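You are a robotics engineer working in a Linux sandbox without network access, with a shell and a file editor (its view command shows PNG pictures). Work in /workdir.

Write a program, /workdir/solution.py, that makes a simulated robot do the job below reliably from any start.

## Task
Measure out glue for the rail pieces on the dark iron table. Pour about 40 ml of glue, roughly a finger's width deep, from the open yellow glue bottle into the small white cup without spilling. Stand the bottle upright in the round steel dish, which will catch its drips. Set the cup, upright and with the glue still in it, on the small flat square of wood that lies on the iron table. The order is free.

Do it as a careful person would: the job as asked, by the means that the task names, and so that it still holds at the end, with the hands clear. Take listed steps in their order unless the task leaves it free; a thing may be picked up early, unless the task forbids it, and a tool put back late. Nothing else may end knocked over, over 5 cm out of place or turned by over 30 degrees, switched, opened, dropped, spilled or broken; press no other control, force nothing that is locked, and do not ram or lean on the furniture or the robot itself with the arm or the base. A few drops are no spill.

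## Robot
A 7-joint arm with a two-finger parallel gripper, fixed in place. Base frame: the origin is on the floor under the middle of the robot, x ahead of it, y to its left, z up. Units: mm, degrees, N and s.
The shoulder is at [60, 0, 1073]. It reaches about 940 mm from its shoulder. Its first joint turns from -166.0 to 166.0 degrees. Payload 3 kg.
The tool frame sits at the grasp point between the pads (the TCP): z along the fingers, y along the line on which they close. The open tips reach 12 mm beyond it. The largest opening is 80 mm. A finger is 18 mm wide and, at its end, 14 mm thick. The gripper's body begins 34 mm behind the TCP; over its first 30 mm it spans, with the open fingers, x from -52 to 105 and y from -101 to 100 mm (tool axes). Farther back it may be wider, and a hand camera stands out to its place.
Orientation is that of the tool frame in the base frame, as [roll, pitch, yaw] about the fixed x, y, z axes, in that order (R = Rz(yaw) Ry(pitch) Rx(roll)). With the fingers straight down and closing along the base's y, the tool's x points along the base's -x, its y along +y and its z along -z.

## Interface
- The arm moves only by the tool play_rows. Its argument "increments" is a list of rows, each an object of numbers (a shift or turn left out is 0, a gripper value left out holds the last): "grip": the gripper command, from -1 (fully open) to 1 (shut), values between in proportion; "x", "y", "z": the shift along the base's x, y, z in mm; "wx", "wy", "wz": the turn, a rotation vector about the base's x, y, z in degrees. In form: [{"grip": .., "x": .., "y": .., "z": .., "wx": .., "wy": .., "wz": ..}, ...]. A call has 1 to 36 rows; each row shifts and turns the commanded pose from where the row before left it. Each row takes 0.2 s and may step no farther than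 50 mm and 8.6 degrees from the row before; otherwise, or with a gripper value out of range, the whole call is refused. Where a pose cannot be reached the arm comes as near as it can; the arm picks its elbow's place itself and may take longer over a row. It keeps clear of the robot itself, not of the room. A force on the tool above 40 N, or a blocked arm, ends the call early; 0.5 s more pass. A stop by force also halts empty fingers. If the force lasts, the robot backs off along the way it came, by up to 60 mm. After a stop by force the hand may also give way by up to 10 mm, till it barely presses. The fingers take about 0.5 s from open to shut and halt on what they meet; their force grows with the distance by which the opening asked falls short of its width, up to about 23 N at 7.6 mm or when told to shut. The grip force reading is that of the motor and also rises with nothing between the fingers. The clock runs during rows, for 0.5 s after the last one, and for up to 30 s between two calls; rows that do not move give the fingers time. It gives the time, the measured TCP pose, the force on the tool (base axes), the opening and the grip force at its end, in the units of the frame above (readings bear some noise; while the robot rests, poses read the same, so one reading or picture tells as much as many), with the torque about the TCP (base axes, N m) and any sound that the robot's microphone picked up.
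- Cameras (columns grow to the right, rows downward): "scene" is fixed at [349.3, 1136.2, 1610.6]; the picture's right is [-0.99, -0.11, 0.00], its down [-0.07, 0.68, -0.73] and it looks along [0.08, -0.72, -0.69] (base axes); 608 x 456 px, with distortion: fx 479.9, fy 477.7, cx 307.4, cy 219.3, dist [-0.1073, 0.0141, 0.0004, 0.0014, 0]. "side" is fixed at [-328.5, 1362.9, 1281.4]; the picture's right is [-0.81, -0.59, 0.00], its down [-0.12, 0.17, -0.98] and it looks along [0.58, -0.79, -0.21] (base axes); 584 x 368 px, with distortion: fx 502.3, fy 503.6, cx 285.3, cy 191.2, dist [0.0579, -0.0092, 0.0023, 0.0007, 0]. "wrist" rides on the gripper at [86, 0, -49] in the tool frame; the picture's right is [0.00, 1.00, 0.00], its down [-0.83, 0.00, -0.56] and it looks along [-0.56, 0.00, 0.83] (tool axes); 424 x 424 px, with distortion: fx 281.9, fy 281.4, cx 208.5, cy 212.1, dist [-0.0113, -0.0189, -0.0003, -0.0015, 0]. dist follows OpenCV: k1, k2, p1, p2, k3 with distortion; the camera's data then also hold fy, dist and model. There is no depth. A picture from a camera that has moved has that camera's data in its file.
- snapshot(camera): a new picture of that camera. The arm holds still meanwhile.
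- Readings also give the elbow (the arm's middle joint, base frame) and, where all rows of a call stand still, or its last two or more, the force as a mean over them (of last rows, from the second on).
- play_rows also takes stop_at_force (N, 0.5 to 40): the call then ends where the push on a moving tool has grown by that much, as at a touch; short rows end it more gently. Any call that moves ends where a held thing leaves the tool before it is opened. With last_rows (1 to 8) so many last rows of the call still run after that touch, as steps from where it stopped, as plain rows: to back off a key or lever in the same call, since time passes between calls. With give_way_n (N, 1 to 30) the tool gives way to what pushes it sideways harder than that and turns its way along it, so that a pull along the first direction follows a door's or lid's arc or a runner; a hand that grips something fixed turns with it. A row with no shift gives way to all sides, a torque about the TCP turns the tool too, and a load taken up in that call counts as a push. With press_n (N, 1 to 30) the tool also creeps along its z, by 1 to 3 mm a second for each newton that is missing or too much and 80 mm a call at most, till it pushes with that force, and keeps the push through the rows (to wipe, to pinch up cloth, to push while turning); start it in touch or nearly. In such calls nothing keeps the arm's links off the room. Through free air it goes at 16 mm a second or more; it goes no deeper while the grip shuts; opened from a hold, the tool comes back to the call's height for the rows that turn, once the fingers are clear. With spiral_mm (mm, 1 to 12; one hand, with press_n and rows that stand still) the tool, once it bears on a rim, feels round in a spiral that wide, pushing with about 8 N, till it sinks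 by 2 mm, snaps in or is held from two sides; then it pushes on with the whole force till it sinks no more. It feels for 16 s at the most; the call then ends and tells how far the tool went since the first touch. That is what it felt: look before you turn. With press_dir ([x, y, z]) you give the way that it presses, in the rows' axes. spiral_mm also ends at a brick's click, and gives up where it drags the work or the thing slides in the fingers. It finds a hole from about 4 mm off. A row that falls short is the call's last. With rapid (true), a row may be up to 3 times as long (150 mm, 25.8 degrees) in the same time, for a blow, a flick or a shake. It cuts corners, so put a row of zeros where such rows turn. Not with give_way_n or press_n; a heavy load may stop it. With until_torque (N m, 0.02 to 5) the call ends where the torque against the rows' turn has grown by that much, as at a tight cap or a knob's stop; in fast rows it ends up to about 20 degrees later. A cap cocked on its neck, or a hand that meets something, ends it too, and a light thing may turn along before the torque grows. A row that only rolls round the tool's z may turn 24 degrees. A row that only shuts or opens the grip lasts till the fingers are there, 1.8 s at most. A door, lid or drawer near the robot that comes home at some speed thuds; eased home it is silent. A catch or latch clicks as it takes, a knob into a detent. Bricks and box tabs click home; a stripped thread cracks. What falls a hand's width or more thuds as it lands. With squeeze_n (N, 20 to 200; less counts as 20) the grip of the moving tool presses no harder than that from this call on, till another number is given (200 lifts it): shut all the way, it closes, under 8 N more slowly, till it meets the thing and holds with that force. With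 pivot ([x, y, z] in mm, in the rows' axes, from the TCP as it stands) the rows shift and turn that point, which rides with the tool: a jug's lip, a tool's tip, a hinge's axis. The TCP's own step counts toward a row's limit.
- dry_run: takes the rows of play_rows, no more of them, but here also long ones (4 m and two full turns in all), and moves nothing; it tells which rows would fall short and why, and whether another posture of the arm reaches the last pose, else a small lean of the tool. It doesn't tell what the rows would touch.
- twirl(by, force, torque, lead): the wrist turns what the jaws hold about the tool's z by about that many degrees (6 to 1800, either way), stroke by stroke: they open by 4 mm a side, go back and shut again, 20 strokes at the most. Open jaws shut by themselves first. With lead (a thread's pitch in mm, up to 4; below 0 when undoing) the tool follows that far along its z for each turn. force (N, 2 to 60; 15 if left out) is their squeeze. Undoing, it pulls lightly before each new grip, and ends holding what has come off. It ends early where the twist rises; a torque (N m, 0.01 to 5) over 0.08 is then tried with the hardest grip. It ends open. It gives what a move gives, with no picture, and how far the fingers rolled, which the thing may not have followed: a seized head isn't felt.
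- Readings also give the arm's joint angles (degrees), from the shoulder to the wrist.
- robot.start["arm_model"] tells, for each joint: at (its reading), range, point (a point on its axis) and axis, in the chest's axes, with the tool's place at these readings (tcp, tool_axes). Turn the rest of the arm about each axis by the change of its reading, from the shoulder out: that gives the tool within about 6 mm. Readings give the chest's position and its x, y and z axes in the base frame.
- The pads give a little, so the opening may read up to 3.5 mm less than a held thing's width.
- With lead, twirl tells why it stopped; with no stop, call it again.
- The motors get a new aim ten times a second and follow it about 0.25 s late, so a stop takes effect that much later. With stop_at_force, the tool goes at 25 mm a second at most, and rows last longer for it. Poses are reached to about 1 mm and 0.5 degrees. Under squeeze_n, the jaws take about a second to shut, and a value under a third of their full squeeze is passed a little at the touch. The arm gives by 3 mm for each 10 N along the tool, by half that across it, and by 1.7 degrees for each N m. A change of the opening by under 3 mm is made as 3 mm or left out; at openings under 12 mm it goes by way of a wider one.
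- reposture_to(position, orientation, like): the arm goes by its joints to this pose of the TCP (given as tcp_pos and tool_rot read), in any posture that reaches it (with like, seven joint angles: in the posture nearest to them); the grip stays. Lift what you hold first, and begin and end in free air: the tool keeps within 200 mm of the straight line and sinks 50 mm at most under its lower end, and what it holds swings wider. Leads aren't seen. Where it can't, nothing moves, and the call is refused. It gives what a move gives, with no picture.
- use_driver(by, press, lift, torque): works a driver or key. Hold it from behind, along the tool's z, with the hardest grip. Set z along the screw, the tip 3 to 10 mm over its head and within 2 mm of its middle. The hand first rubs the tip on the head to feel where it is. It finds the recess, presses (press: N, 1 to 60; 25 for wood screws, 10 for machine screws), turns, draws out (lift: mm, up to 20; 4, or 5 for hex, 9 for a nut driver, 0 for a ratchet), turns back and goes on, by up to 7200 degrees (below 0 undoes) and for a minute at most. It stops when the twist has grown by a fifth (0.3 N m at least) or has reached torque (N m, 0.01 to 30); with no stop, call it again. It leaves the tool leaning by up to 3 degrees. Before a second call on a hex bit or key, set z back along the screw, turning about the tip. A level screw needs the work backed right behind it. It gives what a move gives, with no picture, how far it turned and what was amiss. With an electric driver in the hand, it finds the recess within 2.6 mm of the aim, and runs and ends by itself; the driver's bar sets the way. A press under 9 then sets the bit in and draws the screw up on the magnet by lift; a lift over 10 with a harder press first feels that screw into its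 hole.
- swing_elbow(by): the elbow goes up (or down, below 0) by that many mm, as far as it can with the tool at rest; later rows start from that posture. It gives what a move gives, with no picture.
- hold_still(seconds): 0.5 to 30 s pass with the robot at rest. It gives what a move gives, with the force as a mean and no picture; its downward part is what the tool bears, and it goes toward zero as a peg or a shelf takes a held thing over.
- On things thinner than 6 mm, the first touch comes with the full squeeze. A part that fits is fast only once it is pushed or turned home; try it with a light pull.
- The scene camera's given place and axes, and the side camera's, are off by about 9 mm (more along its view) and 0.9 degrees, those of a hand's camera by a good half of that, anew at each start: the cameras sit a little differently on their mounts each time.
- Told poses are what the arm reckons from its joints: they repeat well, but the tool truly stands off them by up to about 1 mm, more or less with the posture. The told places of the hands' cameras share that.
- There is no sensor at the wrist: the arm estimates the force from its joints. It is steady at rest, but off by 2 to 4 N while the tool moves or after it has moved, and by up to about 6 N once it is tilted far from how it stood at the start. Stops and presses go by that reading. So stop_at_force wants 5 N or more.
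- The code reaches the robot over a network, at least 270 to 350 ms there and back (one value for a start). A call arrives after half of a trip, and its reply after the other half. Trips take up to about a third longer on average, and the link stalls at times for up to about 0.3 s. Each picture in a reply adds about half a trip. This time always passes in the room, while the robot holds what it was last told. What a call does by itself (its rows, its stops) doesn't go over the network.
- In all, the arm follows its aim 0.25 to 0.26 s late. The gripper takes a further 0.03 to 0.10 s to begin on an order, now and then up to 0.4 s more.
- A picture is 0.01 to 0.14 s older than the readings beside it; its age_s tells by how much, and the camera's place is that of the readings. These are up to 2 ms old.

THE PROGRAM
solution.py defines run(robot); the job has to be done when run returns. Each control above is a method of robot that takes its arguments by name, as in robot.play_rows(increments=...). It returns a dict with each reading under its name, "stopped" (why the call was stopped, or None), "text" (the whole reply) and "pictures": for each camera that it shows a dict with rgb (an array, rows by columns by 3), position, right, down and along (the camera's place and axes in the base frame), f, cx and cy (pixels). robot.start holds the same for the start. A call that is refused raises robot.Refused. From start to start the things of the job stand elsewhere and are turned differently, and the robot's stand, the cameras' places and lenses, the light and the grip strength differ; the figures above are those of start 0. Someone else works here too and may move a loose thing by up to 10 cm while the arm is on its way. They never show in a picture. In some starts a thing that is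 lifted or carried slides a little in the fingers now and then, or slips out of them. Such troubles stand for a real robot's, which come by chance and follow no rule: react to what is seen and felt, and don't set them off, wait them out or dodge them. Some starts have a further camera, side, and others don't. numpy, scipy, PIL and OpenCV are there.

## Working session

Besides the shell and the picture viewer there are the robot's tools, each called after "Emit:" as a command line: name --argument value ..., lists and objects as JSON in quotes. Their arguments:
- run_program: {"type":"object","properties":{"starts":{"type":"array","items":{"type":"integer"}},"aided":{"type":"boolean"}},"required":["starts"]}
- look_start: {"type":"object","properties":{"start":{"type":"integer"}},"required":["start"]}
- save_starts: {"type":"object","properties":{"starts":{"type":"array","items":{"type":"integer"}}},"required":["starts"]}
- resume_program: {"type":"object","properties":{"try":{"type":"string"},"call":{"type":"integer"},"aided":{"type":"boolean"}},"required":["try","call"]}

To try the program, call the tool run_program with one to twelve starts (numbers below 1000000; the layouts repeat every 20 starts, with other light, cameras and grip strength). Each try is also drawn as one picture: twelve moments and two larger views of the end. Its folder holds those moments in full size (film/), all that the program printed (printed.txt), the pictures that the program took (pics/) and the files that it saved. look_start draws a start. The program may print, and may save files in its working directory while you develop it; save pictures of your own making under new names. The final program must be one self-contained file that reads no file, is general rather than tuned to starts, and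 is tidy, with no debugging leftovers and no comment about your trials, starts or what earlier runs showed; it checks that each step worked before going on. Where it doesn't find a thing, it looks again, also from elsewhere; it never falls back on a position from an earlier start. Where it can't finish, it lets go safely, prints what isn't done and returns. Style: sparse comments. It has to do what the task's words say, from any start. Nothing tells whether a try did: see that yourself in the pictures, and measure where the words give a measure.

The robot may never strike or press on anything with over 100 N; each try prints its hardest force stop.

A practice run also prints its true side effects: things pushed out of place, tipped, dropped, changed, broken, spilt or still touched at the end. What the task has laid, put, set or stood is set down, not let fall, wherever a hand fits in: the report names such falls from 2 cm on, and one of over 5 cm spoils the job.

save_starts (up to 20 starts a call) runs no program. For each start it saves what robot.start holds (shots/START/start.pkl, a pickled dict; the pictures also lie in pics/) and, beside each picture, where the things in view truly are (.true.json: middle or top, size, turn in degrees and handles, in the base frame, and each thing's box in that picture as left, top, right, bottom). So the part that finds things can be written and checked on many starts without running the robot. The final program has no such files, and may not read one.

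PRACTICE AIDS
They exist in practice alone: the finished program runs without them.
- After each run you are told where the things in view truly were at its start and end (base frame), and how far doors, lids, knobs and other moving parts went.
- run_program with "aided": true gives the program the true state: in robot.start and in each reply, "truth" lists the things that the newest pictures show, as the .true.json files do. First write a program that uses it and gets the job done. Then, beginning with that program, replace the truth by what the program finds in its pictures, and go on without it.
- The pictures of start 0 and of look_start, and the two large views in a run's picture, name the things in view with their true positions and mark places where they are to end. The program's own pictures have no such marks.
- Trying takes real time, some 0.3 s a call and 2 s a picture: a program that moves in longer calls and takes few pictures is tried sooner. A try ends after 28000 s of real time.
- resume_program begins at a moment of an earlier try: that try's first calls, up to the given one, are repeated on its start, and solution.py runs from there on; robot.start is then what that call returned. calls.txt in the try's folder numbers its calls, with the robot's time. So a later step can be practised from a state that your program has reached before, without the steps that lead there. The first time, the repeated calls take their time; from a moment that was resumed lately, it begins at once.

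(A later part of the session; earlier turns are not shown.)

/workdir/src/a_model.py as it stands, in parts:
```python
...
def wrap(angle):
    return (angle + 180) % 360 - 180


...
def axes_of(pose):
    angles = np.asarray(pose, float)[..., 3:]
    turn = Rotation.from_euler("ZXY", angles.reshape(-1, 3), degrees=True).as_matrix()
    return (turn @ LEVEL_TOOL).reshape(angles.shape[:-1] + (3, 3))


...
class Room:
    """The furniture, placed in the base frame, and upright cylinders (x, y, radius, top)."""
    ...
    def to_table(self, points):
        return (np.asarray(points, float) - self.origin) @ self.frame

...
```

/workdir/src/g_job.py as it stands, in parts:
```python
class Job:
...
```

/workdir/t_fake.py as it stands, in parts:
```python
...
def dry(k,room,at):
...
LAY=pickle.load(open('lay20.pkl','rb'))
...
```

```bash
cd /workdir; cat src/g_job.py; cat t_fake4.py
```

```text
class Job:
    SAFE_HEIGHT = 1210.0
    STATIONS = ((270, 200, 135), (300, 150, 195), (300, 20, 250), (150, 300, 180), (420, 120, 150),
                (420, -100, 220), (300, 450, 130), (150, 0, 240))

    def __init__(self, robot):
        self.move, self.arm = Mover(robot), Arm(robot.start)
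        self.eyes = Eyes(robot, self.move, self.arm)
        self.planner = self.held = self.hold = self.heading = self.lips = None
        self.vacated, self.crowded, self.regrips, self.grip_rise = [], False, 0, 0.0
        self.tilt, self.wet_tilt, self.poured, self.pours = 0.0, np.inf, 0.0, 0

    def obstacles(self, *left_out):
        return self.eyes.cylinders(self.held, *left_out)

    def ways_up(self):
        above = raised(self.move.pose, max(0, self.SAFE_HEIGHT - self.move.pose[2]))
        return np.array([above, backed(above, 60)])

    def reach(self, ways, cost, opening, target=None, wanted=25):
        """Takes the empty hand to the start of the best of these approaches and returns that approach."""
        cost = cost + self.planner.hand_cost(ways, hand_balls(opening), self.obstacles(target), wanted)
        ranked = np.argsort(cost)[:np.isfinite(cost).sum()]
        for first in range(0, min(len(ranked), 400), 40):
            some = ranked[first:first + 40]
            way = self.reach_any(ways[some], cost[some], opening)
            if way is not None:
                return way
        raise Blocked(f"there is no clear way to the {target or 'next viewpoint'}")

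    def reach_any(self, ways, cost, opening):
        move, planner, things = self.move, self.planner, self.obstacles()
        wide = max(opening, move.width)
        direct, corners, q = planner.routes(move.pose, move.q, ways[:, 0], wide, things)
        direct += cost + planner.arm_cost(q, ways, things)[0] + 5 * move.cramped
        if direct.min() > cost.min() + 1:
            tops = raised(ways[:, 0], np.maximum(0, self.SAFE_HEIGHT - ways[:, 0, 2]))
            rising, ways_up, q = planner.routes(move.pose, move.q, self.ways_up(), wide, things)
            other, postures = planner.repostures(q[rising.argmin()], tops, ways, wide, things)
            other += cost + rising.min() + 0.7
            if other.min() < direct.min():
                with contextlib.suppress(Blocked):
                    move.go(ways_up[rising.argmin()], opening=opening)
                if move.pose[2] < self.SAFE_HEIGHT - 60:
                    raise Blocked("the hand does not get clear of the table")
                move.reposture(tops[other.argmin()], postures[other.argmin()])
                move.go(ways[other.argmin(), 0])
                return ways[other.argmin()]
        if not np.isfinite(direct.min()):
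            return None
        move.go(corners[direct.argmin()], opening=opening)
        return ways[direct.argmin()]

    def visit(self, poses, cost=0.0):
        """Goes to the best of these poses in free air, if any can be reached."""
        try:
            self.reach(poses[:, None], cost, FULL_OPENING, wanted=60)
        except Blocked:
            return False
        return True

    def view_table(self, stations):
        """Wrist pictures of the table, each station being a point on it and a heading, in its frame."""
        room, views = self.planner.room, []
        for x, y, heading in stations:
            poses = camera_poses(room.to_base([x, y, TABLE]), (450, 390), room.yaw + heading + np.array([0, -25, 25]),
                                 (68, 80))
            if self.visit(poses, np.abs(poses[:, 3] - poses[0, 3]) / 80 + norm(poses - poses[0]) / 500):
                views.append(self.eyes.wrist())
        return views

    def survey(self):
        move, eyes, views = self.move, self.eyes, []
        ahead = bearing(eyes.scene_middle() - self.arm.shoulder)
        side = np.sign(wrap(bearing(move.pose - np.r_[self.arm.shoulder, 0, 0, 0]) - ahead)) or 1
        for turn in side * np.array([22, -22, -60, 60]):
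            with contextlib.suppress(Blocked):
                move.go([*(self.arm.shoulder + 400 * unit(ahead + turn))[:2], 1290, 180 + ahead + 0.3 * turn, 0, 92])
            views.append(eyes.wrist())
            if len(views) > 1 and eyes.find_room(views):
                break
        else:
            raise Trouble("the iron table was not found")
        self.planner = Planner(self.arm, eyes.room)
        eyes.study(views + self.view_table(self.STATIONS[:3]))
        self.planner = Planner(self.arm, eyes.room)
        self.grip_rise = max(0.0, eyes.camera_sag() - 2)  # the camera has to see over the bottle's mouth
        self.locate(self.STATIONS[::-1])
        eyes.align_scene()

    def locate(self, stations=STATIONS):
        """Looks from further places for whatever is missing."""
        if not self.eyes.missing():
            return
        self.visit(self.ways_up())
        views = []
        for station in stations:
            views += self.view_table([station])
            if len(views) > 1:
                self.eyes.seek(views[-3:])
            if not self.eyes.missing():
                return
        raise Gone("could not find the " + " or the ".join(self.eyes.missing()))

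    def settled(self, name):
        """Looks again and tells whether that thing, and all else, still stands where it was."""
        shifts = self.eyes.review(name, self.held, self.hold)
        if name not in shifts or self.eyes.missing() and not self.held:
            raise Trouble("lost sight of the " + " and the ".join(self.eyes.missing()))
        return shifts[name] < 6 and max(shifts.values()) < 15

    def close_in(self, name, way, wary):
        """Follows an approach, looking at each step, and grips. Backs out unless the thing is in the fingers."""
        move, eyes = self.move, self.eyes
        with contextlib.suppress(Trouble):
            for pose in way[1:]:
                move.go(pose, 18)
                if wary and not eyes.confirms(name):
                    break
            else:
                move.set_opening(0)
                if THINGS[name].gripped(move.width) and (not wary or eyes.confirms(name)):
                    return True
                move.set_opening(THINGS[name].opening)
        move.go(way[0], 18)
        return False

    def take(self, name):
        move, at, failures = self.move, self.eyes.at, 0
        for _ in range(6):
            place = at[name]
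            if name == "cup":
                way = self.reach(*cup_grips(place, self.crowded), CUP_OPENING, name)
            else:
                grips = bottle_grips(place, bearing(place - self.arm.shoulder), self.grip_rise)
                way = self.reach(*grips, FULL_OPENING, name, 16)
            if self.settled(name):
                way[:, :3] += at[name] - place
                if self.close_in(name, way, failures < 2):
                    break
                failures += self.settled(name)
        else:
            self.eyes.lose(name)
            raise Trouble(f"could not grip the {name}")
        self.held, self.hold = name, Hold(move.pose, at[name], THINGS[name])
        if at[name][2] < TABLE + 5:
            self.vacated.insert(0, at[name])
        lifts = np.tile(raised(move.pose, 12), (9, 1))
        lifts[1:, :3] += 6 * unit(np.arange(0, 360, 45.0))
        move.go(self.planner.freest(lifts, np.r_[hand_balls(move.width), self.hold.balls], self.obstacles()), 12)
        self.check_hold()
        if self.needs_new_grip():
            self.set_back(at[name])
            self.take(name)

    def needs_new_grip(self):
        """Tells whether the bottle has slid so far that its shoulder is close to the pads."""
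        slid = self.hold.height > HIGHEST_GRIP and self.regrips < (8 if self.hold.dangling else 3)
        self.regrips += slid
        return slid

    def holding(self):
        return THINGS[self.held].gripped(self.move.width)

    def check_hold(self):
        if not self.holding():
            raise Trouble(f"the {self.held} left the fingers")
        if self.held == "bottle":
            self.eyes.update_hold(self.hold)

    def carry(self, corners):
        self.move.go(corners[:2], 18, 5)
        self.move.go(corners[[1, 1, 2, 3, 4]], 25, 5.5)
        self.check_hold()

    def hover(self, place, support=None):
        """Brings the held thing over a place, in a way that leaves room to set it down and withdraw."""
        move, planner, hold = self.move, self.planner, self.hold
        below, beside = self.eyes.cylinders(*set(THINGS) - {support}), self.obstacles(support)
        for step in (12.0, 3.0):
            headings = move.pose[3] + np.arange(-180, 180, step)
            downs = hold.pose_for(place, headings)
            overs = raised(downs, 50)
            leaving = between([downs, raised(downs, -hold.slide), *self.withdrawal(downs)], (1, 1, 3))
            paths = np.concatenate([approaches(overs, downs), leaving], 1)
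            cost, corners, q = planner.routes(move.pose, move.q, overs, move.width, beside, hold, below)
            cost += planner.hand_cost(paths, hand_balls(THINGS[self.held].opening), self.obstacles(), 16)
            cost += planner.hand_cost(paths[:, :6], hold.balls, beside, 3, table=False)
            cost += planner.arm_cost(q, paths, self.obstacles())[0]
            if np.isfinite(cost.min()):
                self.carry(corners[cost.argmin()])
                return headings[cost.argmin()]
        raise Blocked(f"there is no clear way for the {self.held} to the {support or 'table'}")

    def withdrawal(self, poses):
        if self.held == "cup":
            return [(poses + out_of_cup(poses)) / 2, out_of_cup(poses)]
        return [backed(poses, 16), backed(poses, 28, 85)]

    def lower(self, height):
        """Goes down by touch to this height of the TCP, and on by what it may be off. Tells whether it touched."""
        move = self.move
        for force in (6, 9, 13):
            drops = np.arange(2, max(move.aim[2] - height + 8 + self.hold.slide, 3), 2)
            touched = not move.play([raised(move.aim, -drop) for drop in drops], stop_at_force=force)
            if not touched or move.pose[2] < height + 4 or not self.holding():
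                break
        return touched

    def set_down(self, place, heading, support=None):
        """Lowers the held thing and lets go if it stands as it should. Tells whether it did."""
        move, down = self.move, self.hold.pose_for(place, heading)
        for height in (50, 32):
            move.go(raised(down, height), 18, 4)
            if support and not self.settled(support):
                return False
        stands = self.lower(down[2]) and move.pose[2] < down[2] + 17
        if not self.holding():
            raise Trouble(f"the {self.held} left the fingers")
        moved = support and self.eyes.review(support, self.held, self.hold).get(support, np.inf) > 9
        if stands and not moved:
            self.eyes.at[self.held] = place
            self.let_go()
            return True
        move.go(raised(down, 50), 18)
        if not moved or support in self.eyes.missing():
            self.eyes.lose(support)
            raise Trouble(f"the {self.held} did not come to stand where it should")
        return False

    def set_back(self, place):
        self.lower(self.hold.pose_for(place, 0)[2])
        self.let_go()

    def let_go(self):
        self.move.set_opening(THINGS[self.held].opening)
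        corners, self.held, self.hold = self.withdrawal(self.move.aim), None, None
        self.move.go(corners, 18)

    def put(self, name):
        support = THINGS[name].support
        if self.held != name:
            self.take(name)
        for _ in range(4):
            seat = self.eyes.seat(support)
            if self.set_down(seat, self.hover(seat, support), support):
                self.settled(name)
                return
        raise Trouble(f"the {support} does not stay in one place")

    def go_to_pour(self):
        move, planner, things, cup = self.move, self.planner, self.obstacles(), self.eyes.at["cup"]
        for step in (12.0, 4.0):
            headings = np.arange(0, 360, step)
            lips = pour_lips(planner.room, self.hold, cup, headings, things)
            arcs, fall = self.hold.pose_for(lips, headings[:, None], TILTS, LIP), lips[:, -5, 2] - cup[2] - CUP_H
            cost, corners, q = planner.routes(move.pose, move.q, arcs[:, 0], move.width, things, self.hold)
            cost += planner.arm_cost(q, arcs, things)[0] + np.where(fall < 130, fall / 25, np.inf)
            if np.isfinite(cost.min()):
                self.heading, self.lips = headings[cost.argmin()], lips[cost.argmin()]
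                return self.carry(corners[cost.argmin()])
        raise Blocked("there is no room to pour")

    def tipped(self, tilts):
        lips = np.stack([np.interp(tilts, TILTS, column) for column in self.lips.T], -1)
        return self.hold.pose_for(lips, self.heading, tilts, LIP)

    def tip_to(self, tilt, rate=4.0, first=()):
        """Tips the bottle with its lip over the cup, about rate degrees a row, by way of the tilts in first."""
        offset = self.move.aim - self.tipped(self.tilt)
        offset[3] = wrap(offset[3])
        tilts = np.r_[self.tilt, first]
        count = int(max(abs(tilt - tilts[-1]) / rate, norm(offset) / 6) + 1)
        tilts = np.r_[tilts[:-1], np.linspace(tilts[-1], tilt, count + 1)]
        done = self.move.play((self.tipped(tilts) + offset * np.linspace(1, 0, len(tilts))[:, None])[1:])
        self.tilt = self.move.aim[5] - self.hold.pitch
        if not done:
            raise Trouble(f"tipping was stopped: {self.move.reply['stopped']}")

    def gauge(self):
        """Measures the glue in the cup and keeps the bottle's lip aimed at the cup."""
        cup = self.eyes.at["cup"]
        volume = self.eyes.gauge(self.hold)
        self.lips = self.lips + self.eyes.at["cup"] - cup
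        self.tilt = self.move.aim[5] - self.hold.pitch
        if self.hold.dangling:
            raise Trouble("the bottle has slid in the fingers")
        return volume

    def pour(self):
        if self.held != "bottle":
            self.take("bottle")
        for _ in range(4):
            self.go_to_pour()
            if self.needs_new_grip():
                return self.put_aside()
            if self.settled("cup"):
                break
        else:
            raise Trouble("the cup does not stay in one place")
        self.tip_to(DRY_TILT)
        self.poured = max(self.poured, self.gauge() or 0)
        while self.short_of_glue():
            if np.isfinite(self.wet_tilt):
                self.tip_to(self.wet_tilt - 2, 3)
            self.trickle()
            self.pours += 1
            self.move.wait(3)
            self.poured = resting_volume(self.gauge) or self.poured
        self.tip_to(0)

    def trickle(self):
        """Tips the bottle further, step by step, until enough glue is on its way, and then back.

        The level in the cup can lag behind, so a running bottle is also reckoned to add some glue at each step.
        """
        before, blind = self.poured, 0
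        while self.tilt < TILTS[-1]:
            volume = self.gauge()
            blind = blind + 1 if volume is None and self.tilt > DRY_TILT + 10 else 0
            if blind > 2:
                self.eyes.lose("cup")
                self.grip_rise += 5
                raise Trouble("cannot see into the cup")
            if volume is not None:
                self.poured = max(before, volume, 0.6 * self.poured + 0.4 * volume)
            step, gain = np.interp(self.tilt, *POUR_STEPS), np.interp(self.poured, *STEP_ML)
            if self.poured > before + 4 or self.tilt > self.wet_tilt:
                self.wet_tilt = self.tilt
                share = max(0, (WANTED_ML - AFTER_FLOW_ML - self.poured) / gain)
                if share < 1:
                    self.poured += share * gain + AFTER_FLOW_ML
                    rows = np.arange(1, share * STEP_ROWS)
                    return self.tip_to(self.tilt - 10, first=self.tilt + step * rows / STEP_ROWS)
                self.poured += gain
            self.tip_to(self.tilt + step * (not blind))
        self.tip_to(self.tilt - 10)

    def short_of_glue(self):
        return self.poured < WANTED_ML - 6 and self.pours < 4

    def inspect(self, name, distance, turns=np.arange(-90, 91, 30)):
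        """Looks at a thing from close by."""
        middle = self.eyes.at[name] + THINGS[name].height / 2 * UP
        poses = camera_poses(middle, (distance, distance + 60), self.move.pose[3] + turns, (34, 46, 60))
        self.visit(poses, poses[:, 5] / 30)
        self.settled(name)

    def undone(self):
        eyes = self.eyes
        checks = (("the cup is not on the wood", self.held != "cup" and eyes.stands_on("cup", "wood")),
                  (f"the cup holds {self.poured:.0f} ml of glue", -6 <= self.poured - WANTED_ML <= 10),
                  ("the bottle is not in the dish", self.held != "bottle" and eyes.stands_on("bottle", "dish")))
        return [text for text, done in checks if not done]

    def next_step(self):
        bottle_away = self.held != "bottle" and self.eyes.stands_on("bottle", "dish")
        if self.held == "cup" or not self.eyes.stands_on("cup", "wood"):
            bottle_first = self.held == "bottle" or self.crowded and not self.held and not bottle_away
            return lambda: self.put("bottle" if bottle_first else "cup")
        if self.short_of_glue():
            return self.pour
        return None if bottle_away else lambda: self.put("bottle")

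    def check_result(self):
        """Tells whether a last look from close by leaves nothing to do."""
        self.inspect("bottle", 300)
        volumes = []
        for turns in (np.arange(-90, 91, 30), np.array([-90, -60, 60, 90])):
            self.inspect("cup", 210, turns)
            volume = resting_volume(self.eyes.gauge)
            if volume is not None:
                volumes.append(volume)
                if abs(volume - self.poured) < 7:
                    break
        if len(volumes) == 2:  # it takes two views to overrule what was measured while pouring
            self.poured = float(np.median([self.poured, *volumes]))
        return self.next_step() is None

    def lose_held(self):
        """Notes that the held thing will have to be looked for, under the hand."""
        self.eyes.at[self.held] = np.r_[(self.move.pose[:3] + axes_of(self.move.pose) @ self.hold.foot)[:2], TABLE]
        self.eyes.lose(self.held)

    def recover(self, keep_holding):
        """Rights the bottle and, unless the next step can go on with what is held, frees the hand."""
        if not self.held:
            ways_out = np.array([backed(self.move.pose, *way) for way in ((10, 10), (0, 40), (45, 25), (30, 90))])
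            with contextlib.suppress(Blocked):
                self.move.go(self.planner.freest(ways_out, hand_balls(self.move.width), self.obstacles()), 12)
        elif not self.holding():
            self.lose_held()
            if self.move.width > NECK_R and self.tilt < 1:  # the fingers have caught the bottle's neck
                self.lower(TABLE + NECK_H + 10)
            self.tilt = 0.0
            self.let_go()
        else:
            if self.tilt > 1:
                if self.hold.dangling:  # its foot may hang beside the cup
                    self.lips = raised(self.lips, 80)
                    self.move.go(raised(self.move.aim, 80))
                self.tip_to(0)
            if not keep_holding:
                self.put_aside()

    def put_aside(self):
        """Stands the bottle in the dish, or else sets the held thing on a spot that is known to be free."""
        spots = [(place, None) for place in self.vacated]
        if self.held == "bottle" and "dish" in self.eyes.at:
            spots.insert(0, (self.eyes.seat("dish"), "dish"))
        for place, support in spots:
            with contextlib.suppress(Blocked):
                if self.set_down(place, self.hover(place, support), support):
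                    return
        raise Blocked(f"there is nowhere to put the {self.held}")

    def work(self):
        self.survey()
        setback = None
        for _ in range(18):
            try:
                if setback or self.eyes.missing():
                    self.recover(keep_holding=not isinstance(setback, Blocked) and not self.eyes.missing())
                self.locate()
                step, setback = self.next_step(), None
                if step:
                    step()
                elif self.check_result():
                    return
            except Gone:
                raise
            except Trouble as trouble:
                print(f"Trying again: {trouble}.")
                self.crowded |= isinstance(trouble, Blocked)
                setback = trouble
        raise Trouble("too many things went wrong")

    def leave(self):
        """Ends with the hand empty and clear of everything."""
        with contextlib.suppress(Trouble):
            if self.held:
                self.recover(keep_holding=False)
        with contextlib.suppress(Trouble):
            if self.held:
                self.lose_held()
                self.set_back(TABLE * UP)
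        with contextlib.suppress(Trouble):
            if self.planner:
                self.visit(self.ways_up())


def run(robot):
    job = Job(robot)
    try:
        job.work()
    except Trouble as trouble:
        print(f"Giving up: {trouble}.")
        job.leave()
    undone = job.undone()
    print("Not done: " + "; ".join(undone) + "." if undone else f"Done, with about {job.poured:.0f} ml in the cup.")
from t_fake import *
import dev
def one4(k):
    room=Room(*LAY[k][0]);at=dict(LAY[k][1]);o=[]
    c0=Job.carry
    def c(s,corners):
        P=between(list(corners),(5,11,11,5));z=(P[:,:3]+axes_of(P)@s.hold.foot)[:,2]-860
        cyl=s.eyes.cylinders(s.held);b=carried(s.hold.balls,P[:,:3],axes_of(P))[4:-5];low=b-(0,0,35,0)
        o.append(f"{s.held[0]} {z.max():.0f} (gap {room.clearance(b,cyl).min():.0f}/{room.clearance(low,cyl).min():.0f})");c0(s,corners)
    Job.carry=c
    u,L=dry(k,room,at);Job.carry=c0
    return f'{k} {len(L)} '+' | '.join(o)
if __name__=='__main__':
    with Pool(2) as P:
        for r in P.imap(one4,sorted(LAY)): print(r,flush=True)
```

```bash
cd /workdir; cat t_fake.py; cat dev.py; cat src/a_model.py src/e_grasp.py src/d_move.py
```

```text
"""kinematic dry run of the whole job with perfect eyes"""
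from dev import *
from lib import load
import time,io
class Fake:
    class Refused(Exception): pass
    def __init__(s,st):
        s.start=st;s.arm=Arm(st);s.q=np.array(st['joint angles'],float);s.p=np.array(st['tcp_pos'],float);s.R=Rotation.from_euler('xyz',st['tool_rot'],degrees=True);s.w=80;s.job=None
    def rep(s,stop=None,miss=0):
        return {'width':s.w,'joint angles':s.q,'tcp_pos':s.p+[0,0,miss],'tool_rot':s.R.as_euler('xyz',degrees=True),'stopped':stop}
    def play_rows(s,increments,stop_at_force=None):
        miss=0
        if stop_at_force: increments=increments[:max(0,len(increments)-4)]
        for r in increments:
            s.p=s.p+[r.get(k,0) for k in 'xyz'];s.R=Rotation.from_rotvec([r.get(k,0) for k in('wx','wy','wz')],degrees=True)*s.R
            q,m=s.arm.solve(s.q[None],pose_of(s.p,s.R.as_matrix())[None],5);s.q=q[0];miss=m[0]
            if 'grip' in r: s.w=40*(1-r['grip']) or (62 if s.R.as_matrix()[2,2]>-.4 else 5)
        return s.rep('touch' if stop_at_force else None,miss if miss>8 else 0)
    def reposture_to(s,position,orientation,like):
        s.p=np.array(position);s.R=Rotation.from_euler('xyz',orientation,degrees=True);s.q=np.array(like);return s.rep()
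    def hold_still(s,seconds): return s.rep()
def dry(k,room,at):
    f=Fake(load(k));j=Job(f);E=j.eyes;E.room=room;E.mount=np.zeros(6);E.at=dict(at);j.planner=Planner(j.arm,room)
    E.review=lambda *a:{n:0 for n in E.at};E.confirms=lambda n:True;E.update_hold=lambda *a:None
    st={'v':0}
    def g(hold=None):
        if hold and j.tilt>70: st['v']=max(st['v'],(j.tilt-70)*3.5)
        return st['v']
    E.gauge=g
    def survey():
        j.move.go([*(j.arm.shoulder + 400 * unit(room.yaw+20))[:2], 1290, 180 + room.yaw+10, 0, 92])
        E.wrist=lambda:None;j.view_table(j.STATIONS[:3])
    j.survey=survey;o=io.StringIO()
    with contextlib.redirect_stdout(o):
        try: j.work()
        except Trouble as t: print('GIVEUP')
    L=o.getvalue().splitlines()
    return j.undone(),L
def layouts():
    seen={}
    for n,L in logs('*'):
        k=int(n.split('start')[1])%20
        if k not in seen:
            e=next(e for e in L if len(e[5]['at'])>=4 and e[5]['room'] and 'take' in e[0]);seen[k]=(e[5]['room'],e[5]['at'])
    return seen
if not os.path.exists('lay20.pkl'): pickle.dump(layouts(),open('lay20.pkl','wb'))
LAY=pickle.load(open('lay20.pkl','rb'))
def one(a):
    k,name,p=a;room=Room(*LAY[k][0]);at=dict(LAY[k][1]);t=time.time()
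    if name: at[name]=room.to_base([*p,TABLE])
    u,L=dry(k,room,at)
    return f'{k} {name} {np.round(p)} {"FAIL" if u else "ok"} {len(L)} {round(time.time()-t)}s {sorted(set(l[14:] for l in L))}'
from multiprocessing import Pool
if __name__=='__main__':
    for k in sorted(LAY): room=Room(*LAY[k][0]);print(k,room.origin,round(room.yaw),{n:room.to_table(p)[:2].round() for n,p in LAY[k][1].items()})
    with Pool(2) as P:
        for r in P.imap(one,[(14,'cup',(x,y)) for x in (420,447,475) for y in (135,147,160,172)]): print(r)
import pickle,glob,json,sys,os
for f in sorted(glob.glob('/workdir/src/[a-y]*_*.py')):
    exec(compile(open(f).read(),f,'exec'))
from lib import mont
np.set_printoptions(precision=1,suppress=True,linewidth=160)
B,C,D,Wd='glue bottle','glue cup','steel parts dish','rail offcut'
def tr(e,n):
    for t in e[4]:
        if t['name']==n: return t
def poly(im,v,pts,col,s=1,closed=True):
    p=v.project(pts)
    if np.abs(p).max()<5000: cv2.polylines(im,[np.int32(((p+.5)*s-.5)*16)],closed,col,1,cv2.LINE_AA,4)
def big(v,s): return cv2.resize(v.rgb[:,:,::-1],None,fx=s,fy=s,interpolation=cv2.INTER_CUBIC).copy()
NM={'bottle':B,'cup':C,'dish':D,'wood':Wd}
def logs(pat='008_*'):
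    for f in sorted(glob.glob(f'/workdir/runs/{pat}/log.pkl')): yield f.split('/')[-2],pickle.load(open(f,'rb'))
def posof(e): return pose_of(e[3]['tcp_pos'],Rotation.from_euler('xyz',e[3]['tool_rot'],degrees=True).as_matrix())
def tplace(e,n):
    t=e[5]['T'][NM[n]];z=t['foot_top_z'][0]
    return np.r_[t['centre'][:2],min((TABLE,TABLE+WOOD_H,TABLE+DISH_FLOOR),key=lambda a:abs(a-z))]
def thold(e):
    t=tr(e,B);p=posof(e);ax=Rotation.from_euler('ZY',[p[3],t['tilt'] if p[5]>35 else 0],degrees=True).as_matrix()
    return np.array(t['centre'])-84*ax[:,2],ax
def survs(f='surv.pkl'):
    for n,d in pickle.load(open(f,'rb')).items():
        V=[]
        for a in d['V']: v=View.__new__(View);vars(v).update(a);V.append(v)
        yield n,V,Room(*d['room']),d['T']
class M: pass
def setm(E,e): E.move.pose=posof(e);E.move.width=e[3]['width'];E.move.q=np.array(e[3]['joint angles'])
def eyes_for(n,L):
    from lib import load
    st=load(int(n.split('start')[1])%20);E=Eyes.__new__(Eyes);E.move=M();E.arm=Arm(st)
    setm(E,(0,0,0,st));E.mount=None;E.scene_mount=np.zeros(6);E.at={};E.last_at={};E.false_alarms=0;E.first=[E.scene(st['pictures']['scene'])]
    E.mount=L[-1][5]['mount'];E.room=Room(*L[-1][5]['room']);return E
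def holdof(e):
    if not e[5]['hold']: return None
    h=Hold.__new__(Hold);vars(h).update(e[5]['hold']);return h
"""Sets the cup on the wooden square, pours 40 ml of glue into it and stands the bottle in the dish.

Units are mm and degrees. A pose is [x, y, z, heading, lean, pitch] of the TCP: pitch 0 has the
fingers level and the camera on top, pitch 90 has them straight down.
"""
import contextlib
import copy
import itertools
from typing import Callable, NamedTuple

import cv2
import numpy as np
from scipy import ndimage
from scipy.optimize import least_squares
from scipy.spatial.transform import Rotation

TABLE = 860.0
BOTTLE_R, BOTTLE_H, SHOULDER_H, NECK_H, NECK_R = 32.0, 168.0, 135.0, 148.0, 16.0
CUP_R, CUP_FOOT_R, CUP_H, CUP_FLOOR, CUP_WALL = 41.1, 31.4, 52.5, 2.5, 1.0
DISH_R, DISH_H, DISH_FLOOR_R, DISH_FLOOR = 75.0, 41.5, 62.0, 14.0
JAR_R, JAR_H = 36.0, 86.0
WOOD_L, WOOD_W, WOOD_H = 85.0, 70.0, 19.5
GRIP_PITCH, GRIP_BACK, GRIP_HEIGHT, HIGHEST_GRIP = 14.0, 3.0, 100.0, 119.0  # on the bottle
CUP_OPENING, FULL_OPENING = 40.0, 80.0
WANTED_ML = 40.0
PUDDLE_ML = 15.0  # thick glue needs this much to cover the floor of the cup
DRY_TILT = 50.0  # even a full bottle does not run at this tilt
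POUR_STEPS = (55, 70, 85), (2.0, 1.3, 0.8)  # by tilt, the degrees of a step that keep the stream steady
STEP_ML = (0, 40), (3.0, 7.0)  # by the glue poured so far, what such a step adds
STEP_ROWS = 9  # a step with its picture lasts as long as this many rows
AFTER_FLOW_ML = 6.5  # still arrives once the bottle is being tipped back
LEVEL_LAG = 2.5  # ml by which the level in the cup shows too little after a pour

# The saw's furniture as x, y and z ranges, from where the fence crosses the table's front edge.
FURNITURE = np.array([
    [(-75, 1100), (-1100, 714), (700, TABLE)],  # table and front rail
    [(0, 760), (-59, 59), (800, 922)],  # fence
    [(-85, 0), (-38, 38), (800, 924)],
    [(575, 1100), (-1000, 620), (922, 947)],  # clamped panel
    [(352, 1200), (201, 215), (975, 1009)],  # clamp bars, each with its jaw
    [(540, 588), (182, 234), (922, 1045)],
    [(352, 1200), (-627, -613), (975, 1009)],
    [(540, 588), (-646, -594), (922, 1045)],
    [(352, 560), (-211, -197), (888, 922)],
    [(540, 580), (-230, -178), (860, 970)],
    [(352, 560), (556, 570), (888, 922)],
    [(540, 580), (537, 589), (860, 970)],
], float)

CAMERA_AT, CAMERA_ALONG = np.array([86.0, 0.0, -49.0]), np.array([-0.56, 0.0, 0.83])
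UP = np.array([0.0, 0.0, 1.0])
LEVEL_TOOL = np.array([[0.0, 0.0, 1.0], [0.0, -1.0, 0.0], [1.0, 0.0, 0.0]])


class Trouble(Exception):
    """A step did not work."""


class Blocked(Trouble):
    """No safe move was found."""


class Gone(Trouble):
    """A thing is nowhere to be seen."""


def unit(angle):
    a = np.radians(angle)
    return np.stack([np.cos(a), np.sin(a), 0 * a], -1)


def yaw_matrix(angle):
    return Rotation.from_euler("z", angle, degrees=True).as_matrix()


def swing_matrix(angle):
    return Rotation.from_euler("y", angle, degrees=True).as_matrix()


def wrap(angle):
    return (angle + 180) % 360 - 180


def norm(v):
    return np.linalg.norm(v, axis=-1)


def bearing(v):
    return np.degrees(np.arctan2(v[..., 1], v[..., 0]))


def axes_of(pose):
    angles = np.asarray(pose, float)[..., 3:]
    turn = Rotation.from_euler("ZXY", angles.reshape(-1, 3), degrees=True).as_matrix()
    return (turn @ LEVEL_TOOL).reshape(angles.shape[:-1] + (3, 3))


def pose_of(position, axes):
    return np.r_[position, Rotation.from_matrix(axes @ LEVEL_TOOL.T).as_euler("ZXY", degrees=True)]


def raised(pose, by):
    pose = np.array(pose, float)
    pose[..., 2] += by
    return pose


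def between(poses, counts):
    """Poses along a polyline, with a given number of steps on each leg."""
    legs = [np.linspace(a, b, n + 1, axis=-2)[..., 1:, :] for a, b, n in zip(poses, poses[1:], counts)]
    return np.concatenate(legs, -2)


def hand_balls(opening):
    """Spheres (x, y, z, radius) that cover the hand, in the tool frame."""
    balls = [(0, y, -56, 22) for y in np.linspace(-80, 80, 9)]
    balls += [(0, y, -94, 32) for y in np.linspace(-72, 72, 6)]
    balls += [(-35, y, z, 20) for y in (-7, 7) for z in (-58, -80)]
    balls += [(97, 0, -65, 24), (70, 0, -80, 10), (50, 0, -92, 12), (0, 75, -128, 16), (-43, -43, -122, 28)]
    for side in (-1, 1):
        balls += [(0, side * (opening / 2 + out), z, r)
                  for out, z, r in ((7, 4, 9), (8, -6, 10), (15, -20, 11), (17, -32, 11))]
    return np.array(balls, float)


def ring_balls(radius, height, ball, count=10):
    centres = (radius - ball) * unit(np.arange(count) * 360 / count) + height * UP
    return np.c_[centres, np.full(count, ball)]


BOTTLE_BALLS = np.r_[[(0, 0, h, BOTTLE_R) for h in (32, 52, 72, 92, 112)], ring_balls(BOTTLE_R + 1, 4, 5),
                     ring_balls(BOTTLE_R + 1, SHOULDER_H - 3, 5), ring_balls(NECK_R + 1, BOTTLE_H - 3, 4, 6)]
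CUP_BALLS = np.r_[[(0, 0, 30, 30)], ring_balls(CUP_FOOT_R + 1, 4, 5), ring_balls(CUP_R + 2, CUP_H - 5, 6)]


def carried(balls, position, axes):
    centres = balls[:, :3] @ np.swapaxes(axes, -1, -2) + position[..., None, :]
    return np.concatenate([centres, np.broadcast_to(balls[:, 3:], centres.shape[:-1] + (1,))], -1)


class Arm:
    """Kinematics for many postures at once."""

    def __init__(self, start):
        model, chest = start["arm_model"], np.array(start["chest position"])
        self.at, self.limits = np.array(model["at"]), np.array(model["range"])
        self.points = np.array(model["point"]) + chest
        self.axes = np.array(model["axis"]) / norm(np.array(model["axis"]))[:, None]
        self.tcp = np.array(model["tcp"]) + chest
        self.tool = Rotation.from_matrix(np.array(model["tool_axes"]).T).as_matrix()
        self.shoulder = self.points[0]
        self.cross = np.array([np.cross(np.eye(3), axis) for axis in self.axes])

    def forward(self, q):
        a = np.radians(q - self.at)[..., None, None]
        turns = np.eye(3) + np.sin(a) * self.cross + (1 - np.cos(a)) * (self.cross @ self.cross)
        frame, shift = np.broadcast_to(np.eye(3), q.shape[:-1] + (3, 3)), 0.0
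        points, axes = [], []
        for i in range(7):
            points.append(frame @ self.points[i] + shift)
            axes.append(frame @ self.axes[i])
            frame = frame @ turns[..., i, :, :]
            shift = points[-1] - frame @ self.points[i]
        return frame @ self.tcp + shift, frame @ self.tool, np.stack(points, -2), np.stack(axes, -2)

    def solve(self, q, poses, rounds):
        """The nearest postures that reach the poses, and by how many mm they miss."""
        goal = axes_of(poses)
        for _ in range(rounds):
            tcp, tool, points, axes = self.forward(q)
            turn = Rotation.from_matrix(goal @ np.swapaxes(tool, 1, 2)).as_rotvec()
            error = np.c_[(poses[:, :3] - tcp) / 300, turn]
            jt = np.concatenate([np.cross(axes, tcp[:, None] - points) / 300, axes], -1)
            step = (jt @ np.linalg.solve(np.swapaxes(jt, 1, 2) @ jt + 1e-3 * np.eye(6), error[..., None]))[..., 0]
            step /= np.maximum(1, np.abs(step).max(1, keepdims=True) / 0.3)
            q = np.clip(q + np.degrees(step), *self.limits.T)
        return q, 300 * norm(error)

    def follow(self, q, paths):
        q = np.broadcast_to(q, (len(paths), 7))
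        postures, miss = [], 0
        for i in range(paths.shape[1]):
            q, error = self.solve(q, paths[:, i], 4)
            postures.append(q)
            miss = np.maximum(miss, error)
        return np.stack(postures, 1), miss

    def strain(self, q):
        """Zero for an easy posture; grows near a joint's end, a straight wrist or elbow or a locked shoulder."""
        room = np.minimum(q - self.limits[:, 0], self.limits[:, 1] - q)
        cost = (np.maximum(0, 1 - room / 22) ** 2).sum(-1) * 2
        cost += np.maximum(0, 1 - np.abs(q[..., 1]) / 18) * np.maximum(0, 50 - np.abs(np.abs(q[..., 2]) - 90)) / 22
        return cost + np.maximum(0, (30 - q[..., 5]) / 15) ** 2 + np.maximum(0, (45 - q[..., 3]) / 20) ** 2

    def balls(self, q):
        _, _, points, axes = self.forward(q)
        wrist, fore, hinge, along = points[..., 4, :], axes[..., 4, :], axes[..., 5, :], axes[..., 6, :]
        head = points[..., 6, :] - 107 * along
        spheres = [(wrist - back * fore + side * hinge, r) for back, side, r in (
            (384, 0, 65), (330, 0, 58), (270, 0, 58), (200, 45, 52), (140, 75, 42), (70, 85, 42),
            (0, 78, 56), (0, 20, 52), (0, -22, 52))]
        spheres += [((wrist + head) / 2, 50)] + [(head + d * along, 48) for d in (-38, 0, 38, 68)]
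        return np.stack([np.concatenate([c, np.full(c.shape[:-1] + (1,), r)], -1) for c, r in spheres], -2)


class Room:
    """The furniture, placed in the base frame, and upright cylinders (x, y, radius, top)."""

    def __init__(self, origin, yaw):
        self.origin, self.yaw, self.frame = np.r_[origin[:2], 0.0], yaw, yaw_matrix(yaw)

    def to_base(self, points):
        return np.asarray(points, float) @ self.frame.T + self.origin

    def to_table(self, points):
        return (np.asarray(points, float) - self.origin) @ self.frame

    def overhead_bars(self):
        return [self.to_base(grid((x[0] - 3, 600), y + (-3, 3), z + (-3, 3))) for x, y, z in FURNITURE[[4, 6]]]

    def clearance(self, balls, cylinders, table=True):
        """The least gap of each set of spheres (the last axis but one) to anything."""
        centres, radii = balls[..., :3].astype(np.float32), balls[..., 3].astype(np.float32)
        local = self.to_table(centres).astype(np.float32)
        gap = np.full(radii.shape, 1e3, np.float32)
        flat = local.reshape(-1, 3)
        boxes = FURNITURE[0 if table else 1:].astype(np.float32)
        for box in boxes[((boxes[..., 0] < flat.max(0) + 110) & (boxes[..., 1] > flat.min(0) - 110)).all(1)]:
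            out = [np.maximum(np.maximum(low - local[..., i], local[..., i] - high), 0)
                   for i, (low, high) in enumerate(box)]
            gap = np.minimum(gap, np.sqrt(out[0] ** 2 + out[1] ** 2 + out[2] ** 2))
        for x, y, radius, top in cylinders:
            out = np.maximum(np.hypot(centres[..., 0] - x, centres[..., 1] - y) - radius, 0)
            gap = np.minimum(gap, np.hypot(out, np.maximum(centres[..., 2] - top, 0)))
        return (gap - radii).min(-1)


LIP = np.array([NECK_R, 0, BOTTLE_H])
TILTS = np.arange(0.0, 96.0, 5.0)


def backed(poses, back, up=0.0):
    poses = raised(poses, up)
    poses[..., :3] -= back * axes_of(poses)[..., 2]
    return poses


def approaches(entries, poses):
    return np.linspace(entries, poses, 6, axis=1)


def out_of_cup(grips):
    return backed(grips, 44, np.interp(grips[..., 5], (34, 55), (12, 27)))


def cup_grips(cup, crowded):
    """Approaches that end pinching the cup's wall, one finger inside, and how little each is liked."""
    pitches = (103, 97, 91, 85, 78, 70, 62, 55, 48, 42, 34) if crowded else (85, 70, 55, 42, 34)
    heading, side, pitch = grid(np.arange(0, 360, 4 if crowded else 8), (-1, 1), pitches).T
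    depth, slope = np.interp(pitch, (34, 55), (8, 11))[:, None], (CUP_R - CUP_FOOT_R) / CUP_H
    grips = np.c_[cup + (CUP_R - 2.5 - slope * depth) * unit(heading + 90 * side) + (CUP_H - depth) * UP,
                  heading, -side * 0.8 * np.degrees(np.arctan(slope)), pitch]
    return approaches(out_of_cup(grips), grips), ((85 - pitch) / 45) ** 2


def bottle_grips(bottle, ahead, rise):
    """Approaches that end with the palm at the bottle's side, where it keeps the bottle from swinging."""
    turn, higher, steep = grid(np.arange(-90, 91, 3), np.unique(np.maximum((0, 5, 10), min(rise, 12))), (0, 1)).T
    grips = np.c_[bottle - GRIP_BACK * unit(ahead + turn) + (GRIP_HEIGHT + higher)[:, None] * UP,
                  ahead + turn, 0 * turn, GRIP_PITCH + 0 * turn]
    entries = np.where(steep[:, None], backed(grips, 65, 70), backed(grips, 80, 30))
    return approaches(entries, grips), higher / 10 + 0.3 * steep


def camera_poses(target, distances, headings, pitches):
    """Tool poses from which the wrist camera looks straight at a point."""
    distance, heading, pitch = grid(distances, headings, pitches).T
    poses = np.c_[np.zeros((len(pitch), 3)), heading, 0 * pitch, pitch]
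    poses[:, :3] = target - np.einsum("nij,nj->ni", axes_of(poses), CAMERA_AT + distance[:, None] * CAMERA_ALONG)
    return poses


def pour_lips(room, hold, cup, headings, cylinders):
    """For each heading where the bottle's lip is to be at TILTS, as low over the cup as is safe."""
    lips = cup + CUP_H * UP - np.interp(TILTS, (0, 45, 75), (75, 6, -6))[:, None] * unit(headings)[:, None]
    arcs = hold.pose_for(lips, headings[:, None], TILTS, LIP)
    balls = np.r_[hold.balls, hand_balls(2 * BOTTLE_R)]
    heights = np.full(arcs.shape[:2], 250.0)
    for height in range(244, 30, -6):
        trial = raised(arcs, height)
        gap = room.clearance(carried(balls, trial[..., :3], axes_of(trial)), cylinders)
        heights[(gap > np.interp(TILTS, (0, 30, 45, 60), (42, 36, 36, 17))) & (heights < height + 11)] = height
    return raised(lips, np.maximum.accumulate(heights[:, ::-1], 1)[:, ::-1])


class Mover:
    """Sends moves to the robot and keeps its latest readings."""

    def __init__(self, robot):
        self.robot, self.cramped = robot, False
        self.note(robot.start)
        self.aim = self.pose

    def note(self, reply):
        self.reply, self.width = reply, reply["width"]
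        self.q = np.array(reply["joint angles"], float)
        self.pose = pose_of(reply["tcp_pos"], Rotation.from_euler("xyz", reply["tool_rot"], degrees=True).as_matrix())
        if reply["stopped"]:
            self.aim = self.pose
        return reply

    def call(self, control, **arguments):
        try:
            return self.note(getattr(self.robot, control)(**arguments))
        except self.robot.Refused as refusal:
            raise Trouble(f"a move was refused: {refusal}") from refusal

    def play(self, poses, opening=None, **options):
        """One row for each pose. Tells whether all rows ran."""
        for first in range(0, len(poses), 36):
            chunk = np.array([self.aim, *poses[first:first + 36]])
            turns = Rotation.from_matrix(axes_of(chunk))
            steps = np.c_[np.diff(chunk[:, :3], axis=0), (turns[1:] * turns[:-1].inv()).as_rotvec(degrees=True)]
            rows = [dict(zip(("x", "y", "z", "wx", "wy", "wz"), map(float, step))) for step in steps]
            if opening is not None:
                rows[0]["grip"] = 1 - opening / 40
            if self.call("play_rows", increments=rows, **options)["stopped"]:
                return False
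            self.aim = chunk[-1]
        return True

    def eased(self, corners, step, turn):
        """Poses through the corners, slowing down at each of them."""
        corners = np.array(corners, float).reshape(-1, 6)
        corners[:, 3] += 360 * np.round((self.aim[3] - corners[0, 3]) / 360)
        if len(corners) > 3 and np.allclose(corners[2], (corners[1] + corners[3]) / 2):
            corners = np.delete(corners, 2, 0)
        poses = []
        for a, b in zip([self.aim, *corners], corners):
            length = max(norm(b[:3] - a[:3]) / step, np.abs(b[3:] - a[3:]).sum() / turn)
            if length > 0.15:
                count = int(np.ceil(length + 1.4))
                weights = np.minimum(1, 0.3 + 0.5 * np.minimum(np.arange(count), np.arange(count)[::-1]))
                weights = np.r_[weights, np.ones(max(0, int(np.ceil(length - weights.sum()))))]
                weights = np.r_[np.sort(weights)[::2], np.sort(weights)[1::2][::-1]]
                poses += [a + (b - a) * t for t in np.cumsum(weights) / weights.sum()]
        return poses or [corners[-1]]

    def go(self, corners, step=42.0, turn=7.5, **options):
        poses = self.eased(corners, step, turn)
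        if not self.play(poses, **options):
            raise Trouble(f"a move was stopped: {self.reply['stopped']}")
        if norm(self.pose[:3] - poses[-1][:3]) > 10:
            self.cramped = True
            raise Blocked("a move fell short")

    def set_opening(self, opening):
        self.call("play_rows", increments=[{"grip": 1 - opening / 40}])

    def wait(self, seconds):
        self.call("hold_still", seconds=seconds)

    def reposture(self, pose, like):
        self.cramped = False
        rotation = Rotation.from_matrix(axes_of(pose)).as_euler("xyz", degrees=True)
        self.call("reposture_to", position=pose[:3].tolist(), orientation=rotation.tolist(), like=like.tolist())
        if self.reply["stopped"]:
            raise Trouble(f"a change of posture was stopped: {self.reply['stopped']}")
        self.aim = pose
```

```bash
cd /workdir; cat > t_fake5.py <<'EOF'
from t_fake import *
def one5(k):
    room=Room(*LAY[k][0]);at=dict(LAY[k][1]);o=[f'{k} '+str({n:room.to_table(p)[:2].round() for n,p in at.items()})]
    c0=Job.carry
    def c(s,corners):
        if s.held=='bottle':
            for p in corners:
                f=p[:3]+axes_of(p)@s.hold.foot
                o.append(f"   foot {room.to_table(f).round()-[0,0,860]} head {wrap(p[3]-room.yaw):.0f} raw {p[3]:.0f}")
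            o.append('')
        c0(s,corners)
    Job.carry=c
    u,L=dry(k,room,at);Job.carry=c0
    return '\n'.join(o)
if __name__=='__main__':
    with Pool(2) as P:
        for r in P.imap(one5,[4,9,11,13,12,0]): print(r,flush=True)
EOF
python t_fake5.py
```

```text
4 {'bottle': array([491.,  95.]), 'cup': array([286., 124.]), 'dish': array([115., 377.]), 'wood': array([ 51., 187.]), 'jar': array([455., 320.])}
   foot [487.  99.  12.] head 4 raw -41
   foot [487.  99. 262.] head 4 raw -41
   foot [224. 145. 262.] head 0 raw -45
   foot [-39. 191. 262.] head -3 raw -48
   foot [-39. 191. 112.] head -3 raw -48

   foot [-39. 191. 112.] head -3 raw -48
   foot [-39. 191. 112.] head -3 raw -48
   foot [-179.  191.  112.] head -3 raw -48
   foot [115. 377.  89.] head 105 raw -300
   foot [115. 377.  64.] head 105 raw -300

9 {'bottle': array([494.,  95.]), 'cup': array([261., 165.]), 'dish': array([106., 378.]), 'wood': array([ 73., 210.]), 'jar': array([461., 321.])}
   foot [498.  99.  12.] head 7 raw 7
   foot [498.  99. 262.] head 7 raw 7
   foot [241. 145. 262.] head 10 raw 9
   foot [-16. 190. 262.] head 12 raw 12
   foot [-16. 190. 112.] head 12 raw 12

   foot [-16. 190. 112.] head 13 raw 12
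   foot [-16. 190. 112.] head 13 raw 12
   foot [-156.  190.  112.] head 13 raw 12
   foot [106. 378.  89.] head 13 raw 12
   foot [106. 378.  64.] head 13 raw 12

11 {'bottle': array([450.,  94.]), 'cup': array([343., 137.]), 'dish': array([130., 313.]), 'wood': array([ 95., 104.]), 'jar': array([458., 321.])}
   foot [445.  98.  12.] head 4 raw -41
   foot [445.  98. 262.] head 4 raw -41
   foot [230. 122. 262.] head -11 raw -56
   foot [ 14. 145. 262.] head -27 raw -72
   foot [ 14. 145. 112.] head -27 raw -72

   foot [ 14. 145. 112.] head -27 raw -72
   foot [ 14. 145. 112.] head -27 raw -72
   foot [ 73. 229. 100.] head 3 raw -42
   foot [130. 313.  89.] head 33 raw -12
   foot [130. 313.  64.] head 33 raw -12

13 {'bottle': array([399., 101.]), 'cup': array([219., 225.]), 'dish': array([ 98., 399.]), 'wood': array([ 74., 135.]), 'jar': array([457., 319.])}
   foot [399. 101.  12.] head 5 raw 5
   foot [399. 101. 262.] head 5 raw 5
   foot [192. 127. 262.] head -3 raw -3
   foot [-15. 154. 262.] head -12 raw -12
   foot [-15. 154. 112.] head -12 raw -12

   foot [-15. 154. 112.] head -12 raw -12
   foot [-15. 154. 112.] head -12 raw -12
   foot [ 41. 276. 100.] head -12 raw -12
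   foot [ 98. 399.  89.] head -12 raw -12
   foot [ 98. 399.  64.] head -12 raw -12

12 {'bottle': array([251., 159.]), 'cup': array([367., 165.]), 'dish': array([113., 324.]), 'wood': array([127., 129.]), 'jar': array([453., 317.])}
   foot [251. 159.  12.] head -48 raw -48
   foot [251. 159.  97.] head -48 raw -48
   foot [182. 241.  97.] head -42 raw -42
   foot [113. 324.  97.] head -36 raw -36
   foot [113. 324.  64.] head -36 raw -36

   foot [113. 324.  26.] head 129 raw 129
   foot [113. 324. 176.] head 129 raw 129
   foot [164. 217. 176.] head 149 raw 149
   foot [216. 111. 176.] head 168 raw 168
   foot [216. 111. 112.] head 168 raw 168

   foot [216. 111. 112.] head 168 raw 168
   foot [216. 111. 112.] head 168 raw 168
   foot [164. 217. 108.] head 150 raw 150
   foot [113. 324. 104.] head 132 raw 132
   foot [113. 324.  64.] head 132 raw 132

0 {'bottle': array([457., 120.]), 'cup': array([345., 119.]), 'dish': array([ 99., 426.]), 'wood': array([187., 119.]), 'jar': array([462., 318.])}
   foot [457. 120.  12.] head 97 raw 97
   foot [457. 120.  97.] head 97 raw 97
   foot [359.  93. 104.] head 120 raw 120
   foot [261.  66. 112.] head 144 raw 144
   foot [261.  66. 112.] head 144 raw 144

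   foot [261.  66. 112.] head 144 raw 144
   foot [261.  66. 112.] head 144 raw 144
   foot [180. 246. 108.] head 144 raw 144
   foot [ 99. 426. 104.] head 144 raw 144
   foot [ 99. 426.  64.] head 144 raw 144
```

```bash
cd /workdir; grep -n "berth" -B3 -A12 src/bb_things.py | sed -n 1,80p; grep -n "def cylinders" -A14 src/f_eyes.py
```

```text
89:    def cylinders(self, *left_out):
90-        if self.mount is None:
91-            return [(0, 0, 3000, TABLE + BOTTLE_H + 20)]
92-        return [(x, y, THINGS[name].radius + 1, z + THINGS[name].height)
93-                for name, (x, y, z) in {**self.last_at, **self.at}.items() if name not in left_out]
94-
95-    def missing(self):
96-        return [name for name in NEEDED if name not in self.at]
97-
98-    def seat(self, support):
99-        return self.at[support] + SEATS[support][0] * UP
100-
101-    def stands_on(self, name, support):
102-        if name not in self.at or support not in self.at:
103-            return False
```

```bash
cd /workdir; grep -n "berth\|THINGS =" -A1 src/*.py | head -40; sed -n '/^class Thing/,/^NEEDED/p' src/bb_things.py
```

```text
src/c_plan.py:96:                cost += self.hand_cost(paths[:, 4:-5], hold.balls, things, hold.thing.berth)
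src/c_plan.py-97-            better = cost < best[todo]
--
src/f_eyes.py:11:    berth: float = 0.0  # the gap wanted round it while it is carried
src/f_eyes.py-12-
--
src/f_eyes.py:29:THINGS = {
src/f_eyes.py-30-    "bottle": Thing(bottle_outline, (((BOTTLE_R, 0), (BOTTLE_R, SHOULDER_H), (NECK_R, NECK_H)),
```

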